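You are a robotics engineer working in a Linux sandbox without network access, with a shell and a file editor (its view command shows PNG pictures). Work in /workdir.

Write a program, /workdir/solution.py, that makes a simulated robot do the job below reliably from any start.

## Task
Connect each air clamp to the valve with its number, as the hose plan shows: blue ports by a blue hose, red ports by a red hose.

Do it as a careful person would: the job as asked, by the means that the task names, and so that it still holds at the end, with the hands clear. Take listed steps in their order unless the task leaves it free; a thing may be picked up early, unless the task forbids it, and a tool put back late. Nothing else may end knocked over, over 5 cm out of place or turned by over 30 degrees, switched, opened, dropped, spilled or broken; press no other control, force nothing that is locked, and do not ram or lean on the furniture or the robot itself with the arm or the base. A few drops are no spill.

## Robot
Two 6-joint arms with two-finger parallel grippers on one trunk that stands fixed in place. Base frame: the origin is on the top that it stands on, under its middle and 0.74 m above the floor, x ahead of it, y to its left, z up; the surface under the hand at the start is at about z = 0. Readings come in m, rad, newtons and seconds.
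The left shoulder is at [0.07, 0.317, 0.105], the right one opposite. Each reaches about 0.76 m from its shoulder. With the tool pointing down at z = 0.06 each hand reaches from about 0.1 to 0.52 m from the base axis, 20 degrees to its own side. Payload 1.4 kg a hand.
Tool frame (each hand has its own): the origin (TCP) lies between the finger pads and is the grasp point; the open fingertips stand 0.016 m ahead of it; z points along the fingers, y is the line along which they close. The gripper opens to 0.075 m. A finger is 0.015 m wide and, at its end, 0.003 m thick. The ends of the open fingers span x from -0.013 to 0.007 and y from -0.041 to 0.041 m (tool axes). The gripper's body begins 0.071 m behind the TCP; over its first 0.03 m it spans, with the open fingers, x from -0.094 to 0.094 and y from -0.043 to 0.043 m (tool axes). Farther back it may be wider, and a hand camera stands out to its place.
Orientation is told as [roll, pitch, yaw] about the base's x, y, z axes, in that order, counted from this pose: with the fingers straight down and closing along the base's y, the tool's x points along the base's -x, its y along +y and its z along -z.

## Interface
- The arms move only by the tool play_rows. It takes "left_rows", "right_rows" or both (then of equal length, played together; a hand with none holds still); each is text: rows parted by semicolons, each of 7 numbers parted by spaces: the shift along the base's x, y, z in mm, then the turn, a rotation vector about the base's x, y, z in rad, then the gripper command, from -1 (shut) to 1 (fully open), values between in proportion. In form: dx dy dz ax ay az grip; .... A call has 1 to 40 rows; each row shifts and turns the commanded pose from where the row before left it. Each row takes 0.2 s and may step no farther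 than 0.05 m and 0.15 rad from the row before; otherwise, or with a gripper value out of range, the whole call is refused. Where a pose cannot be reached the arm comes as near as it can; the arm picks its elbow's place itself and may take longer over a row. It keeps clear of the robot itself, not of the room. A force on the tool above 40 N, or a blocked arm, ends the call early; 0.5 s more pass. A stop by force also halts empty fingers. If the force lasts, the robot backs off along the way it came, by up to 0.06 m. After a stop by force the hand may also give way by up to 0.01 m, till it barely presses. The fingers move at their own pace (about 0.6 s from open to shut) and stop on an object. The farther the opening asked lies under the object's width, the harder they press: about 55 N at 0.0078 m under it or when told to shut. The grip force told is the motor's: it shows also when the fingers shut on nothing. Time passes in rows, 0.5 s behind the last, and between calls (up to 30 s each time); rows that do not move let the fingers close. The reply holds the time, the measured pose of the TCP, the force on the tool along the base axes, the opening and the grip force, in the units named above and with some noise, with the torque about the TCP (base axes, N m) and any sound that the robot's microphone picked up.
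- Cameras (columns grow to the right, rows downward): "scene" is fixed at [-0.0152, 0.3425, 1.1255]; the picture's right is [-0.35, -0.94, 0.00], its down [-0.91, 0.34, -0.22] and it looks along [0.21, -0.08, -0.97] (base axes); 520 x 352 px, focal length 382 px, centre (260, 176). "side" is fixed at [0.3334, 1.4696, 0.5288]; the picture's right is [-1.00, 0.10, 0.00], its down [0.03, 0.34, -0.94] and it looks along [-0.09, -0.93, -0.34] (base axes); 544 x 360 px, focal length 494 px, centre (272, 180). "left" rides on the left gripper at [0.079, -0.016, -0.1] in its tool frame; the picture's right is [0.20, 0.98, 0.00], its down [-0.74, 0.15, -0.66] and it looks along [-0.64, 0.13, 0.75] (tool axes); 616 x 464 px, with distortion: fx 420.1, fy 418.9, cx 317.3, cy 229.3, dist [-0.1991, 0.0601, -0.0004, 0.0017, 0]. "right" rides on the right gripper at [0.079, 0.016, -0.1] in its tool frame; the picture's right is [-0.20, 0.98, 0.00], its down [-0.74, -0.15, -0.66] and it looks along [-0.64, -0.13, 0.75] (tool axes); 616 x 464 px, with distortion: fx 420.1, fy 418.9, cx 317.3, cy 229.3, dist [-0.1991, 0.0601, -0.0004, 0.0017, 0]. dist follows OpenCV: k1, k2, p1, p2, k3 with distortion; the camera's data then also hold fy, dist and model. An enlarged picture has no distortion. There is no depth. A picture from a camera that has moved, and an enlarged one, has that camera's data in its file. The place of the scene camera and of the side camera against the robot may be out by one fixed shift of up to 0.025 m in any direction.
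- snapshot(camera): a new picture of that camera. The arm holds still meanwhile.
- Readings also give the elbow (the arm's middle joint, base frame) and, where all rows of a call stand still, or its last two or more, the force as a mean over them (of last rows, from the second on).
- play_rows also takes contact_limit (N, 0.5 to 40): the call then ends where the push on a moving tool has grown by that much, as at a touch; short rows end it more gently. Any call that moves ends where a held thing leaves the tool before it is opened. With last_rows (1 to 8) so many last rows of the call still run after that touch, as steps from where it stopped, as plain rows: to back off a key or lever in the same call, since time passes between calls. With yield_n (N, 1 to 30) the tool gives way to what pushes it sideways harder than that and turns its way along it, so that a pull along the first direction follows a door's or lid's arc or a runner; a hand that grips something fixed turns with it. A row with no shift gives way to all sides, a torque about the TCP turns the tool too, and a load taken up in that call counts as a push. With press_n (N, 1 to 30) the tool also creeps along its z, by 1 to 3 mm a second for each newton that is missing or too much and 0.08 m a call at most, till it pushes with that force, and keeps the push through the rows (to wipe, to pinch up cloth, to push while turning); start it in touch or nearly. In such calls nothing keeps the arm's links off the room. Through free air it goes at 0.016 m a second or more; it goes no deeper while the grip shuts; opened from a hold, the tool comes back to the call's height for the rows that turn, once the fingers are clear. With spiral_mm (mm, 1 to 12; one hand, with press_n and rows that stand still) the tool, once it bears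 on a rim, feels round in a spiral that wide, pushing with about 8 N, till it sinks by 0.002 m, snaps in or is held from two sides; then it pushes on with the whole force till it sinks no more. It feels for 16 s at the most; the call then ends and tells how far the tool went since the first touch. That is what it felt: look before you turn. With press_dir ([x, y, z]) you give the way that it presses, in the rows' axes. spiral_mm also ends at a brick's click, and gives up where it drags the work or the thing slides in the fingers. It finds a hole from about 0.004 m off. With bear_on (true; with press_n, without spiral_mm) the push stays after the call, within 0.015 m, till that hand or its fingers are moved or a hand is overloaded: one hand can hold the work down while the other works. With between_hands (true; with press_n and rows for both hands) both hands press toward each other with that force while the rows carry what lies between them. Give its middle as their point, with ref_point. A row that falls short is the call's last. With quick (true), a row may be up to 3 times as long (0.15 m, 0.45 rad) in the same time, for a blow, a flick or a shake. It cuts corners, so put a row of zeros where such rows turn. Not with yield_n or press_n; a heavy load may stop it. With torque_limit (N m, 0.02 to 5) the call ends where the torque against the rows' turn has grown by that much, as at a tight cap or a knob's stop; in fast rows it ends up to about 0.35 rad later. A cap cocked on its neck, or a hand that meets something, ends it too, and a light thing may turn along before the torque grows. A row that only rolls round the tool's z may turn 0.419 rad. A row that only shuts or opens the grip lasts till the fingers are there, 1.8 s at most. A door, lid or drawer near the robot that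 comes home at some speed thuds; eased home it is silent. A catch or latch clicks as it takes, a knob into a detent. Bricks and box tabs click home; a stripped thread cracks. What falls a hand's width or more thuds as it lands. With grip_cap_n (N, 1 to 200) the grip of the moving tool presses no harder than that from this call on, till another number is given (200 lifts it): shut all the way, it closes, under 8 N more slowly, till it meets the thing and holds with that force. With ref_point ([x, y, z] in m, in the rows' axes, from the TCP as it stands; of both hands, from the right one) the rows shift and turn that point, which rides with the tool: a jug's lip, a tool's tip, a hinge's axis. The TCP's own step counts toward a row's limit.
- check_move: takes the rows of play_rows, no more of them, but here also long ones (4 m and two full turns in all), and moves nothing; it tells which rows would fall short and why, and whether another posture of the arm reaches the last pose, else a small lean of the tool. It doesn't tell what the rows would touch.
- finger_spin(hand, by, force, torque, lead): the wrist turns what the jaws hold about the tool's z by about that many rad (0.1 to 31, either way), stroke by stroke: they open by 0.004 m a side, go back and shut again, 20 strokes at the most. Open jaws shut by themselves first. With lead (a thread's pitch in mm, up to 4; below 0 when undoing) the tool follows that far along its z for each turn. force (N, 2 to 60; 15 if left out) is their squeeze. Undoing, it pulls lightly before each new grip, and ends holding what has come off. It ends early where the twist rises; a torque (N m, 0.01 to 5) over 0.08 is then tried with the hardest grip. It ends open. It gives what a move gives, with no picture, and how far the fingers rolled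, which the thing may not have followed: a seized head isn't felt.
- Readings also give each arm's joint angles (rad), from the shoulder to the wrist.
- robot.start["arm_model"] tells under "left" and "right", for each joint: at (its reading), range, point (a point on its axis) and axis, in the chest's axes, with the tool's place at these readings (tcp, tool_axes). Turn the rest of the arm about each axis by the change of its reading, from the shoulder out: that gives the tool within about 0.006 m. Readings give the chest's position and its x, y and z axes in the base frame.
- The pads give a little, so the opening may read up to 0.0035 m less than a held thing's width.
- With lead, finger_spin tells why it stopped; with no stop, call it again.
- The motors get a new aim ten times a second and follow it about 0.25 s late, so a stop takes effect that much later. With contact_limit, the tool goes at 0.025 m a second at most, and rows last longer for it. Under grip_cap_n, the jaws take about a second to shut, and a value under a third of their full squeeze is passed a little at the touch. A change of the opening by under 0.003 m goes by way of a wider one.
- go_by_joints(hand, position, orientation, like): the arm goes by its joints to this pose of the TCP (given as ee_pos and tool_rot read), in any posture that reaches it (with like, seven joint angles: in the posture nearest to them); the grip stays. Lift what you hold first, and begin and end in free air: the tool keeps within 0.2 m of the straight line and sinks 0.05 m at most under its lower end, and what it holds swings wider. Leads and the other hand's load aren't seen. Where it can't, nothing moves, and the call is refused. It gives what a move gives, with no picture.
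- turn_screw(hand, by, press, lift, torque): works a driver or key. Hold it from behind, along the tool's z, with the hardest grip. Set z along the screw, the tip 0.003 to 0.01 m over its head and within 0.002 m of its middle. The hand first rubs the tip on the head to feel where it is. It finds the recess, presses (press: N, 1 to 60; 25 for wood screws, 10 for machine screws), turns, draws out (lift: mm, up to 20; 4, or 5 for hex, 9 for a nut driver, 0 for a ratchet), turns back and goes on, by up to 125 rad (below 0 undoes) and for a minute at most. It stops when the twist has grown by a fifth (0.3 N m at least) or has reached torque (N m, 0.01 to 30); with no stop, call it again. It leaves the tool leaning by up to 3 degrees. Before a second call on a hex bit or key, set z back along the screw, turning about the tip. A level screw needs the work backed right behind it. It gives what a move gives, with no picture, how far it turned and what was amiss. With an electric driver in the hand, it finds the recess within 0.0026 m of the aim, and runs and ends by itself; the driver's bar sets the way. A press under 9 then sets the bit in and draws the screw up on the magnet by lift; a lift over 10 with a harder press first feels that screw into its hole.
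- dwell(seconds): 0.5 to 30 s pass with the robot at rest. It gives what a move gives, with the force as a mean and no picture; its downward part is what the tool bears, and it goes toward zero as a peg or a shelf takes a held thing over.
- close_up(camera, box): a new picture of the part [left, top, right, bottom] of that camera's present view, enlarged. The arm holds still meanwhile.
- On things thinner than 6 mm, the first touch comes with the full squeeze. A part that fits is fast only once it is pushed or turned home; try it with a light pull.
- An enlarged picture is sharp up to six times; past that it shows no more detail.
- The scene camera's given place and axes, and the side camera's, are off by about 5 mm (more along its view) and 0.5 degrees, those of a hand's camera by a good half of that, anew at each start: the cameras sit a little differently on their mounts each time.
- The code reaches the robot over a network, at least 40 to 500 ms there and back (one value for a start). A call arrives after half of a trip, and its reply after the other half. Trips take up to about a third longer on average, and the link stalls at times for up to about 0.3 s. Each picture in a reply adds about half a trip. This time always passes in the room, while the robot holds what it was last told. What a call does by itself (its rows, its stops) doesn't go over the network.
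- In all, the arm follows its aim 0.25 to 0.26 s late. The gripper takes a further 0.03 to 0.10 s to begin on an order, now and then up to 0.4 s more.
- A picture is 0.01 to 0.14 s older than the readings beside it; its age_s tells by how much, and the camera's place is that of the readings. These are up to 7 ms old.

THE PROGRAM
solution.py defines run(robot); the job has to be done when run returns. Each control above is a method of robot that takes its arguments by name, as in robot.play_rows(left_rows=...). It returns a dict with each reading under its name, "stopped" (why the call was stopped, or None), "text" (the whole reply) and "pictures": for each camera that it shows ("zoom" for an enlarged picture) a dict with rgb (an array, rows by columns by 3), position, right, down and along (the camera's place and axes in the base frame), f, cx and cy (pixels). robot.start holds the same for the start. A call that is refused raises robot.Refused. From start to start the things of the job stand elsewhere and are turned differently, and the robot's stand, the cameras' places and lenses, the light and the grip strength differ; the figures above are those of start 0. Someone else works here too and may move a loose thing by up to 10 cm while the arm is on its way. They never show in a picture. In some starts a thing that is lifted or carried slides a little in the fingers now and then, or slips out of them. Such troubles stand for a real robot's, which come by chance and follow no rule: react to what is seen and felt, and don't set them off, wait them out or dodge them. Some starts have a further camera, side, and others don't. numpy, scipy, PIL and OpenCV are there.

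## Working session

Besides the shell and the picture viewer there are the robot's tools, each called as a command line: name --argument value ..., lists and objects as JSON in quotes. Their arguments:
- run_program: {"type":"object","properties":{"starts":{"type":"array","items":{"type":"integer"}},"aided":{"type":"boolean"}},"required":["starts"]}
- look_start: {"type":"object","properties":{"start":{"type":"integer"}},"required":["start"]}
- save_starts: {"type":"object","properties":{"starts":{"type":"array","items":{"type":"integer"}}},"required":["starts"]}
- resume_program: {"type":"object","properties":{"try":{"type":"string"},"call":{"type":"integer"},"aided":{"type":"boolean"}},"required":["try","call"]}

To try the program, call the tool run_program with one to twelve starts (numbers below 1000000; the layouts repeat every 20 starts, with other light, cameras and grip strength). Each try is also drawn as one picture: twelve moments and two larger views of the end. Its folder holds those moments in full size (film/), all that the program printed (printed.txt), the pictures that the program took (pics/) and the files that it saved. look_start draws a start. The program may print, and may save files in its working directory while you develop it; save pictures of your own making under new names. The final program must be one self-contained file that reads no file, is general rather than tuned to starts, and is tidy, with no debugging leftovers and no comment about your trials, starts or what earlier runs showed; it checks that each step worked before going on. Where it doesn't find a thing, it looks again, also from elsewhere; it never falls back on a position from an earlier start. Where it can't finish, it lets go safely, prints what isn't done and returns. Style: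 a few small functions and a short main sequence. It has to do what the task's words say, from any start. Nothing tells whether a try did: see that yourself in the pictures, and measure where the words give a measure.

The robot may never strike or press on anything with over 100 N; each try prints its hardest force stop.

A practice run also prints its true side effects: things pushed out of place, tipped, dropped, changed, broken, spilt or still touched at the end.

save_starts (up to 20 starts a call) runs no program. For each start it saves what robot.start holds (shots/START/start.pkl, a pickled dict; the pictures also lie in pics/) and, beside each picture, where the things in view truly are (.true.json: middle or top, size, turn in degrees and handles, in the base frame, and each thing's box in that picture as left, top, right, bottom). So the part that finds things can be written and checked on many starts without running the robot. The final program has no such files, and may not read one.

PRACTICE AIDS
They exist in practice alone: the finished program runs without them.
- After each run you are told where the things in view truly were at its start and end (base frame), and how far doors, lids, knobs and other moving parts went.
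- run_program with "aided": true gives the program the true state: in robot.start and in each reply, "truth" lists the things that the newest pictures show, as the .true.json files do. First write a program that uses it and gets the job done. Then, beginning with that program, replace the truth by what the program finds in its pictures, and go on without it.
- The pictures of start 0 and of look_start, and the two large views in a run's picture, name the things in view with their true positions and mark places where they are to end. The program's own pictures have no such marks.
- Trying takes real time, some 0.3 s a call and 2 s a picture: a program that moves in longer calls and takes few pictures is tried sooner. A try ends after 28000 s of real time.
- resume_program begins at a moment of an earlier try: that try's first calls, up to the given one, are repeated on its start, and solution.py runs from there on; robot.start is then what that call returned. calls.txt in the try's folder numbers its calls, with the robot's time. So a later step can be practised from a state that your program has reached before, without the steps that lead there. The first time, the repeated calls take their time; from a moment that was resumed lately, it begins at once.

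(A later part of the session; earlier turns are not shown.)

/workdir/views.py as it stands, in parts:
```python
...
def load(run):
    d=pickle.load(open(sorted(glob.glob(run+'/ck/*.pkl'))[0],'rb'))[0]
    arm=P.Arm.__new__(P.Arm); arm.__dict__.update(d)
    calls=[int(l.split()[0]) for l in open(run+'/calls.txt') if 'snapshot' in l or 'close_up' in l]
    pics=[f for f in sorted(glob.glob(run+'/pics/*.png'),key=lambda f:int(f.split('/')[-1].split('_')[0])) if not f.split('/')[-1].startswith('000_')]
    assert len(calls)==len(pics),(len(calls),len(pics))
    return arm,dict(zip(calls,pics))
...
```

View /workdir/tmp/a.jpg

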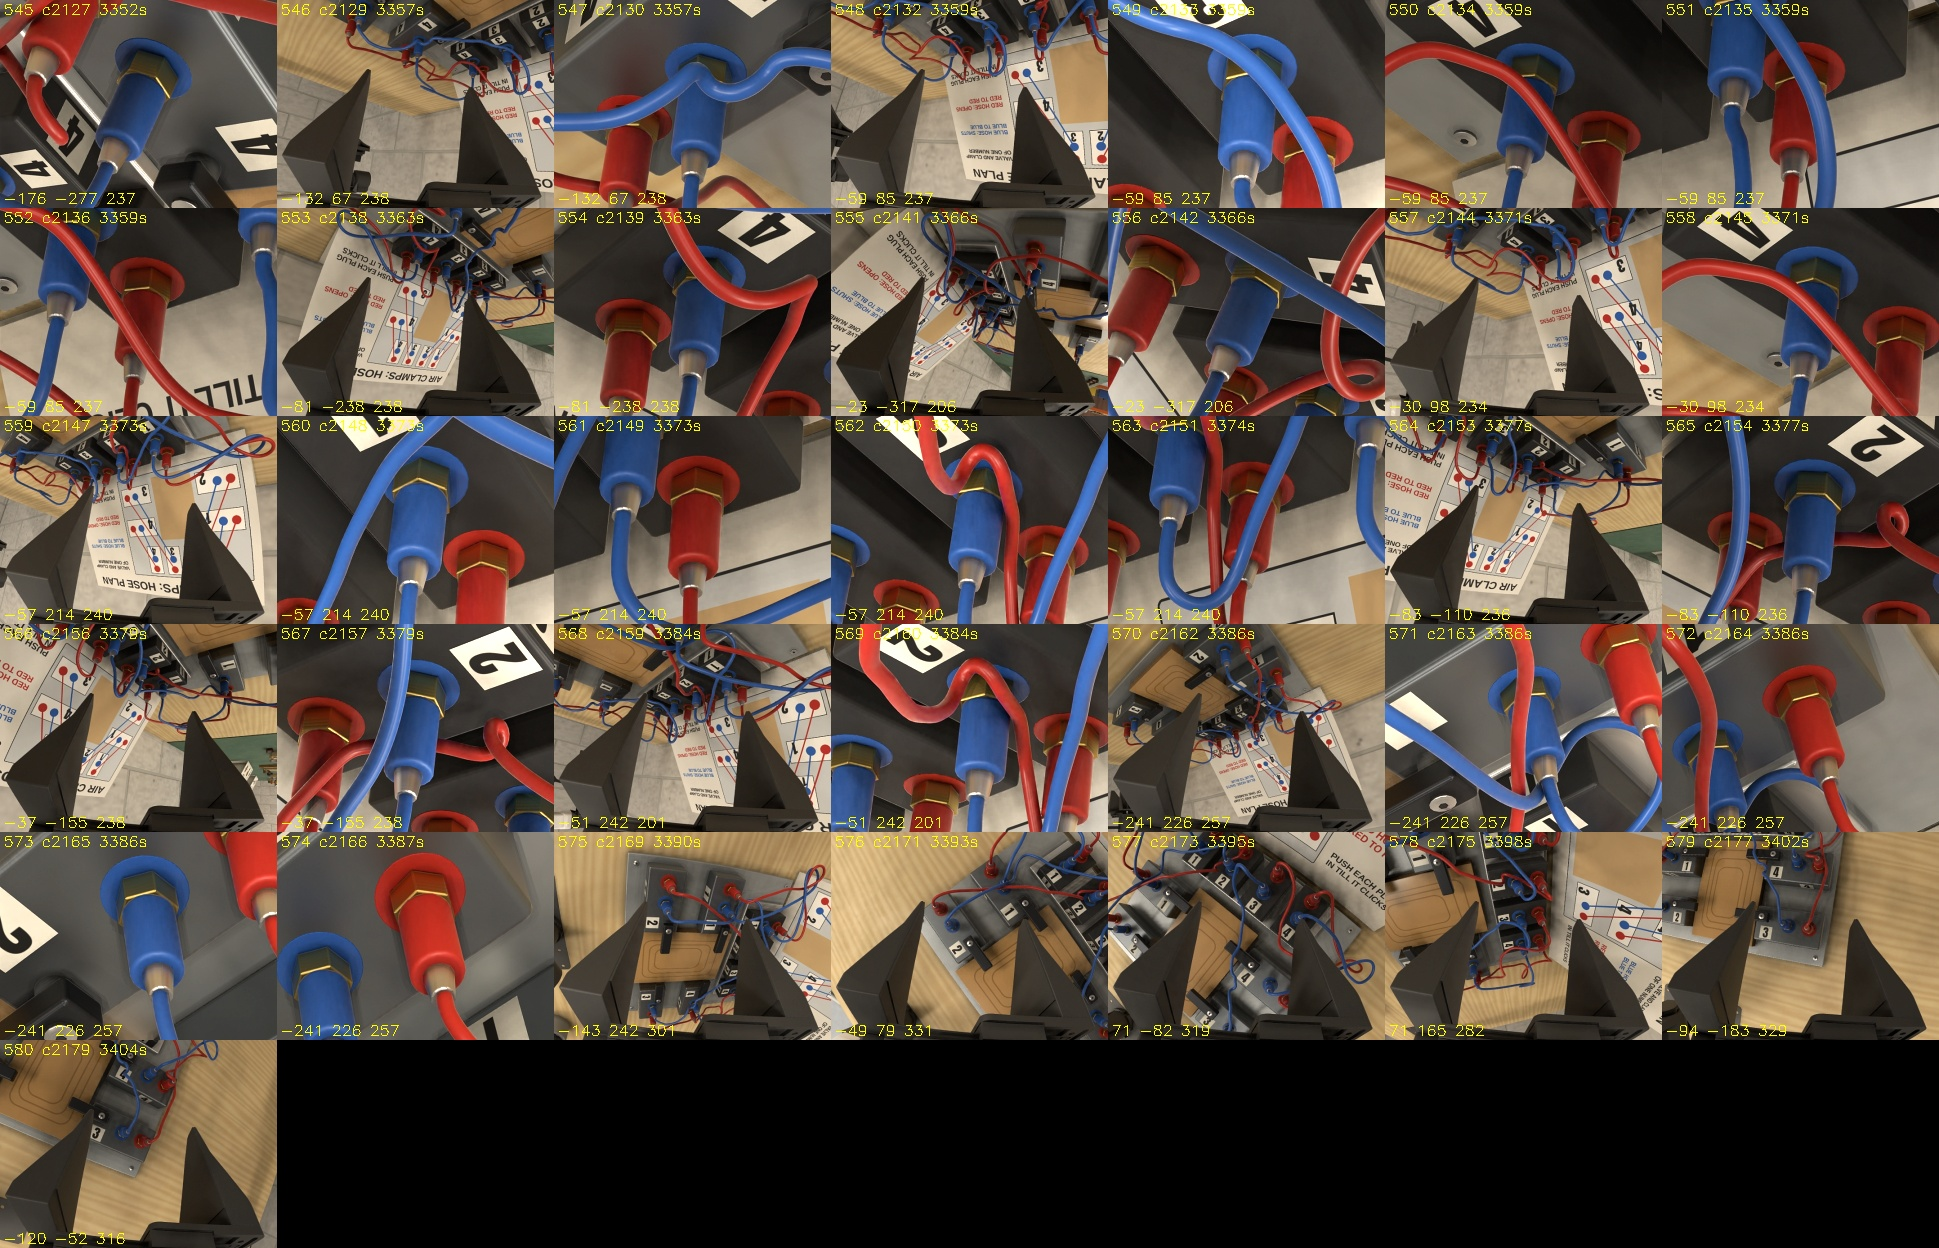

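```bash
cd /workdir && python3 - <<'E'
import glob,cv2,numpy as np
run='runs/055_start290'
files=sorted([f for f in glob.glob(run+'/pics/*.png') if not f.split('/')[-1].startswith('000_')],key=lambda f:int(f.split('/')[-1].split('_')[0]))
out=[]
for i,b in [(546,(120,0,540,260)),(548,(0,0,420,260)),(557,(0,0,420,260)),(578,(90,130,510,390))]:
    im=cv2.imread(files[i])[b[1]:b[3],b[0]:b[2]]
    im=np.clip(cv2.resize(im,None,fx=2.3,fy=2.3,interpolation=cv2.INTER_CUBIC)*1.5,0,255).astype(np.uint8)
    cv2.putText(im,str(i),(5,25),0,0.8,(0,255,255),2); out.append(im)
cv2.imwrite('tmp/a.jpg',np.vstack([np.hstack(out[:2]),np.hstack(out[2:])]))
E
for d in runs/055_start*; do echo "== $d"; cat $d/printed.txt; cmp $d/solution.py solution.py; done
```

```text
== runs/055_start285
All eight hoses are connected.
== runs/055_start286
valve 2, blue port: the plug does not sit well between the fingers
valve 3, blue port: the arm caught on something
clamp 4, blue port: the plug does not sit well between the fingers
All eight hoses are connected.
== runs/055_start287
All eight hoses are connected.
== runs/055_start288
valve 4, blue port: the plug does not sit well between the fingers
All eight hoses are connected.
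== runs/055_start289
clamp 3, red port: the fingers did not close on the plug
All eight hoses are connected.
== runs/055_start290
valve 4, red port: the plug slipped out of the fingers
valve 3, red port: the plug is not seen between the fingers
clamp 4, blue port: its plug could not be picked up
clamp 4, blue port: its plug does not sit well between the fingers
clamp 4, blue port: its plug could not be picked up
valve 4, blue port: the arm caught on something
clamp 4, blue port: the plug does not sit well between the fingers
clamp 4, blue port: its plug could not be picked up
clamp 3, blue port: its plug could not be picked up
clamp 3, blue port: its plug could not be picked up
All eight hoses are connected.
== runs/055_start291
All eight hoses are connected.
== runs/055_start292
clamp 2, blue port: the arm caught on something
All eight hoses are connected.
== runs/055_start293
valve 4, blue port: the plug is not seen between the fingers
All eight hoses are connected.
== runs/055_start294
valve 4, blue port: the plug does not sit well between the fingers
All eight hoses are connected.
== runs/055_start295
All eight hoses are connected.
== runs/055_start296
valve 2, red port: the plug is not seen between the fingers
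valve 2, red port: the arm caught on something
clamp 2, blue port: the plug does not sit well between the fingers
valve 2, blue port: the arm caught on something
All eight hoses are connected.
```

View /workdir/tmp/a.jpg

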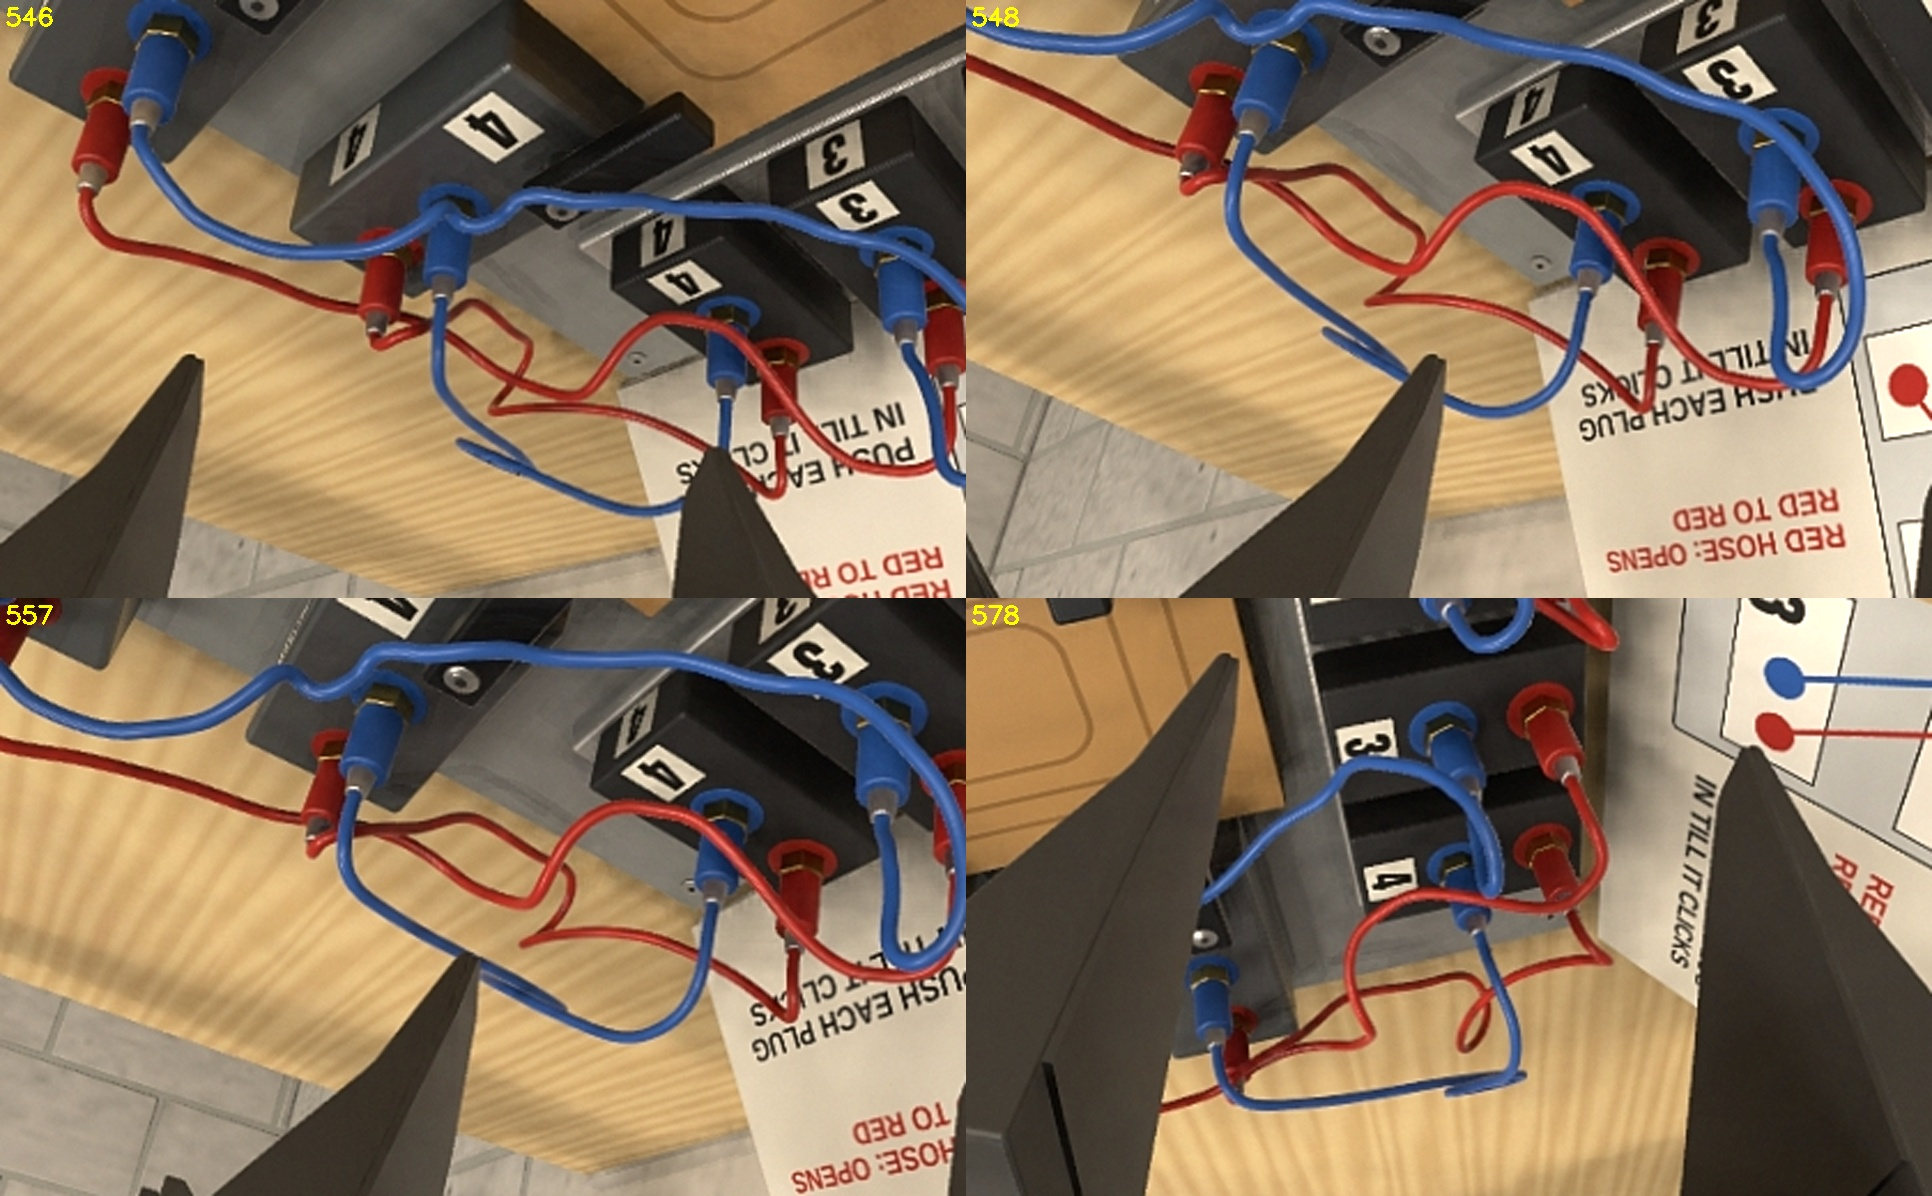

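```bash
cd /workdir && python3 - <<'E'
import glob,cv2,json,numpy as np
run='runs/055_start290'
files=sorted([f for f in glob.glob(run+'/pics/*.png') if not f.split('/')[-1].startswith('000_')],key=lambda f:int(f.split('/')[-1].split('_')[0]))
def cam(i):
    j=json.load(open(files[i][:-3]+'json')); R=np.array([j['right'],j['down'],j['along']]); f=j.get('f',j.get('fx'))
    K=np.array([[f,0,j['cx']],[0,j.get('fy',f),j['cy']],[0,0,1.]]); return np.array(j['position']),R,K,np.array(j.get('dist',[0]*5),float)
A=np.zeros((3,3));b=np.zeros(3)
for i,uv in [(546,(120+432/2.3,326/2.3)),(578,(90+(1262-966)/2.3,130+(1068-598)/2.3))]:
    p,R,K,D=cam(i); x=cv2.undistortPoints(np.array([[uv]],float),K,D)[0,0]; d=R.T@np.r_[x,1]; d/=np.linalg.norm(d); M=np.eye(3)-np.outer(d,d); A+=M;b+=M@p
P=np.linalg.solve(A,b); print(P)
out=[]
for i in range(580,490,-1):
    if 'zoom' in files[i]: continue
    p,R,K,D=cam(i); q=R@(P-p)
    if q[2]<.05 or abs(q[0]/q[2])>.8: continue
    u,v=cv2.projectPoints(q[None],np.zeros(3),np.zeros(3),K,D)[0][0,0]
    if not(20<u<596 and 15<v<330): continue
    r=int(0.045/q[2]*420); im=cv2.getRectSubPix(cv2.imread(files[i]),(2*r,2*r),(u,v))
    c=im[r-8:r+8,r-8:r+8].astype(int)
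    if ((c[...,2]>1.8*c[...,1])&(c[...,2]>50)).sum()<5: continue
    im=np.clip(cv2.resize(im,(460,460),interpolation=cv2.INTER_CUBIC)*1.5,0,255).astype(np.uint8); cv2.putText(im,str(i),(5,25),0,0.8,(0,255,255),2); out.append(im)
out=out[:12]
while len(out)%4: out.append(0*out[0])
cv2.imwrite('tmp/a.jpg',np.vstack([np.hstack(out[i:i+4]) for i in range(0,len(out),4)]))
E
```

```text
[0.38398191 0.09142715 0.07427857]
```

View /workdir/tmp/a.jpg

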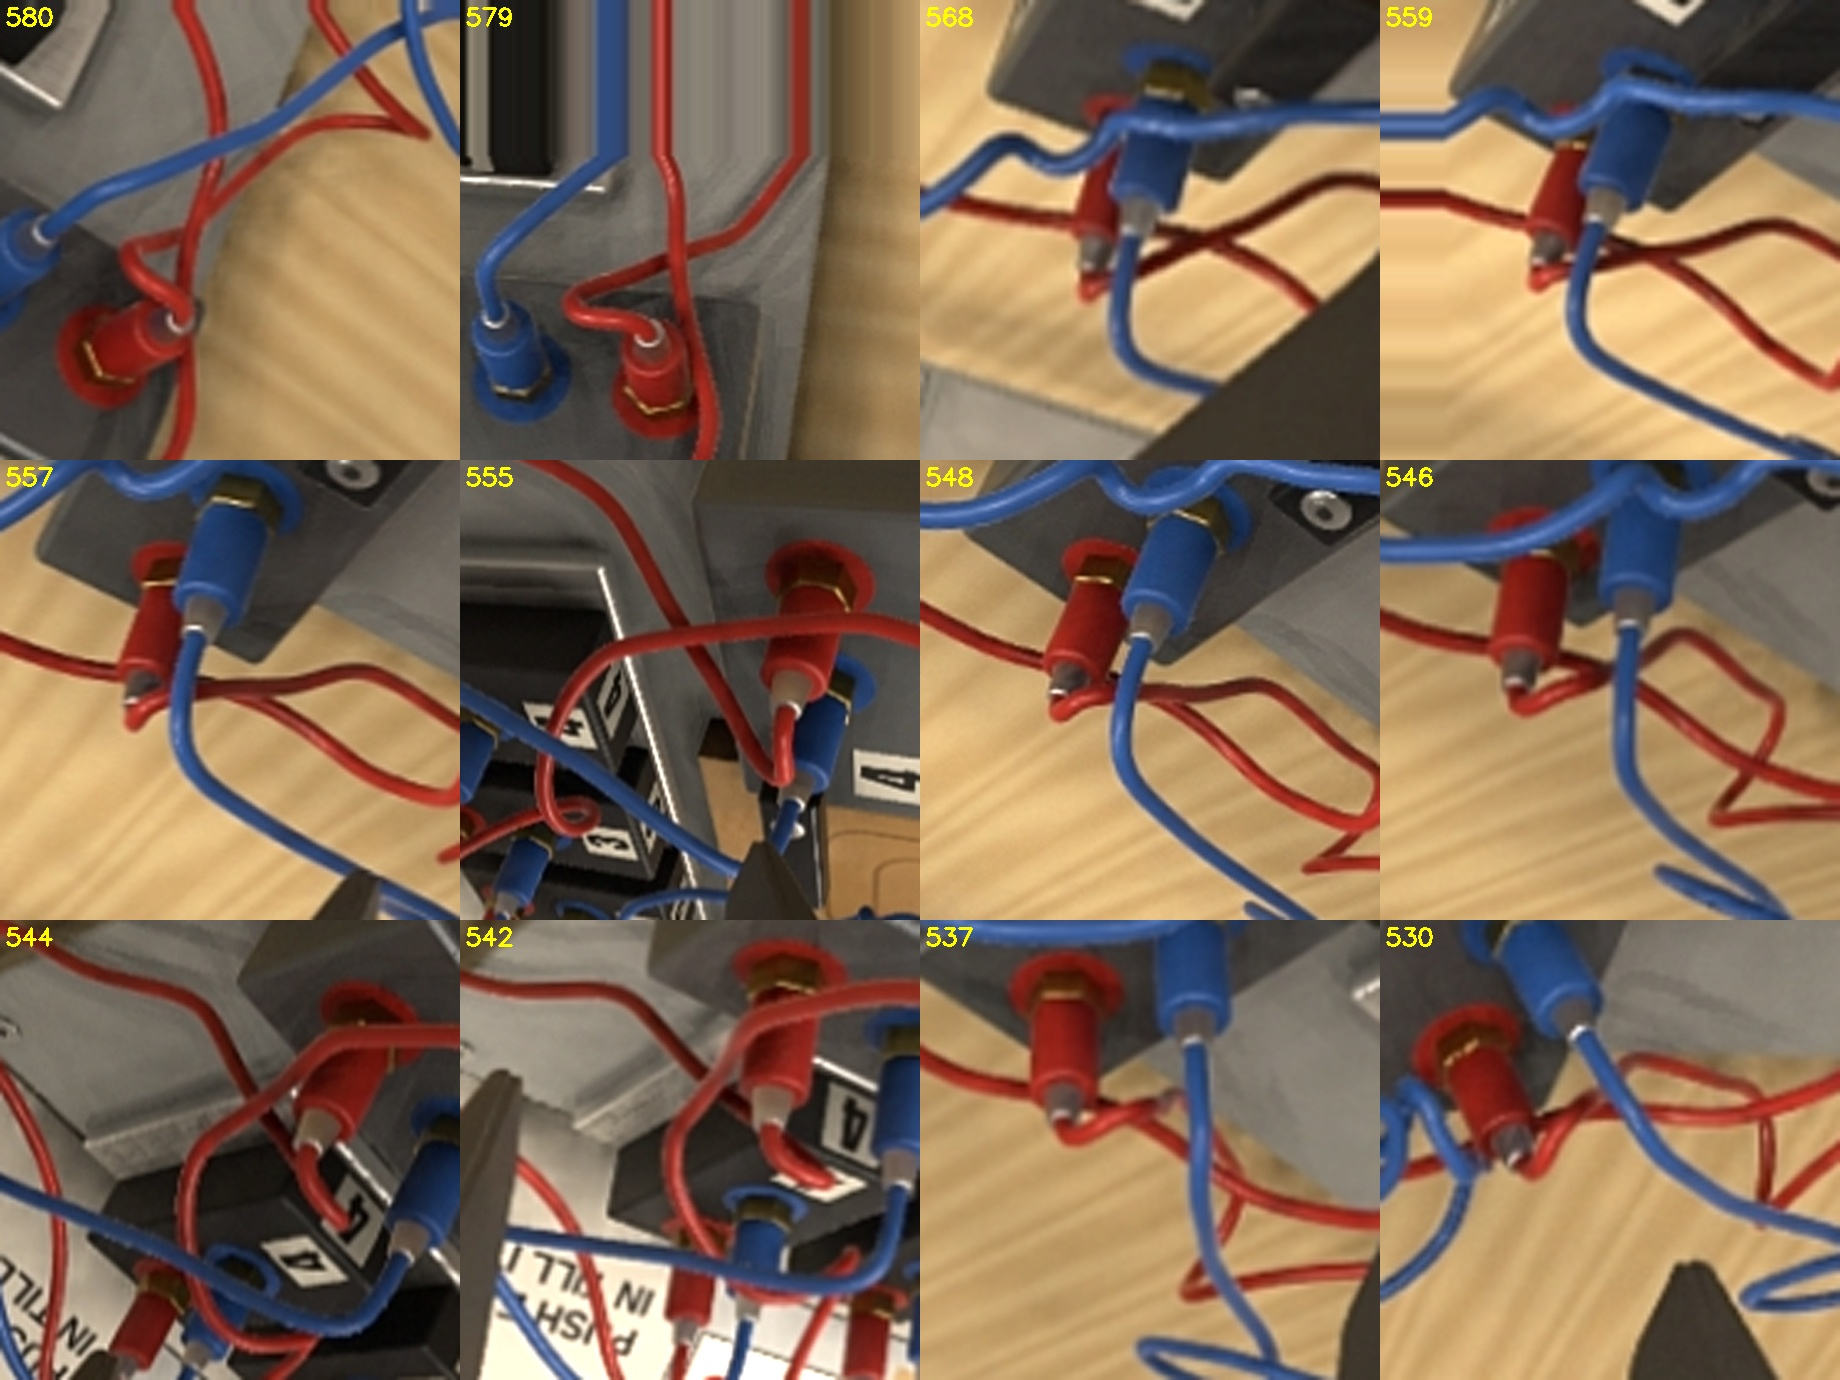

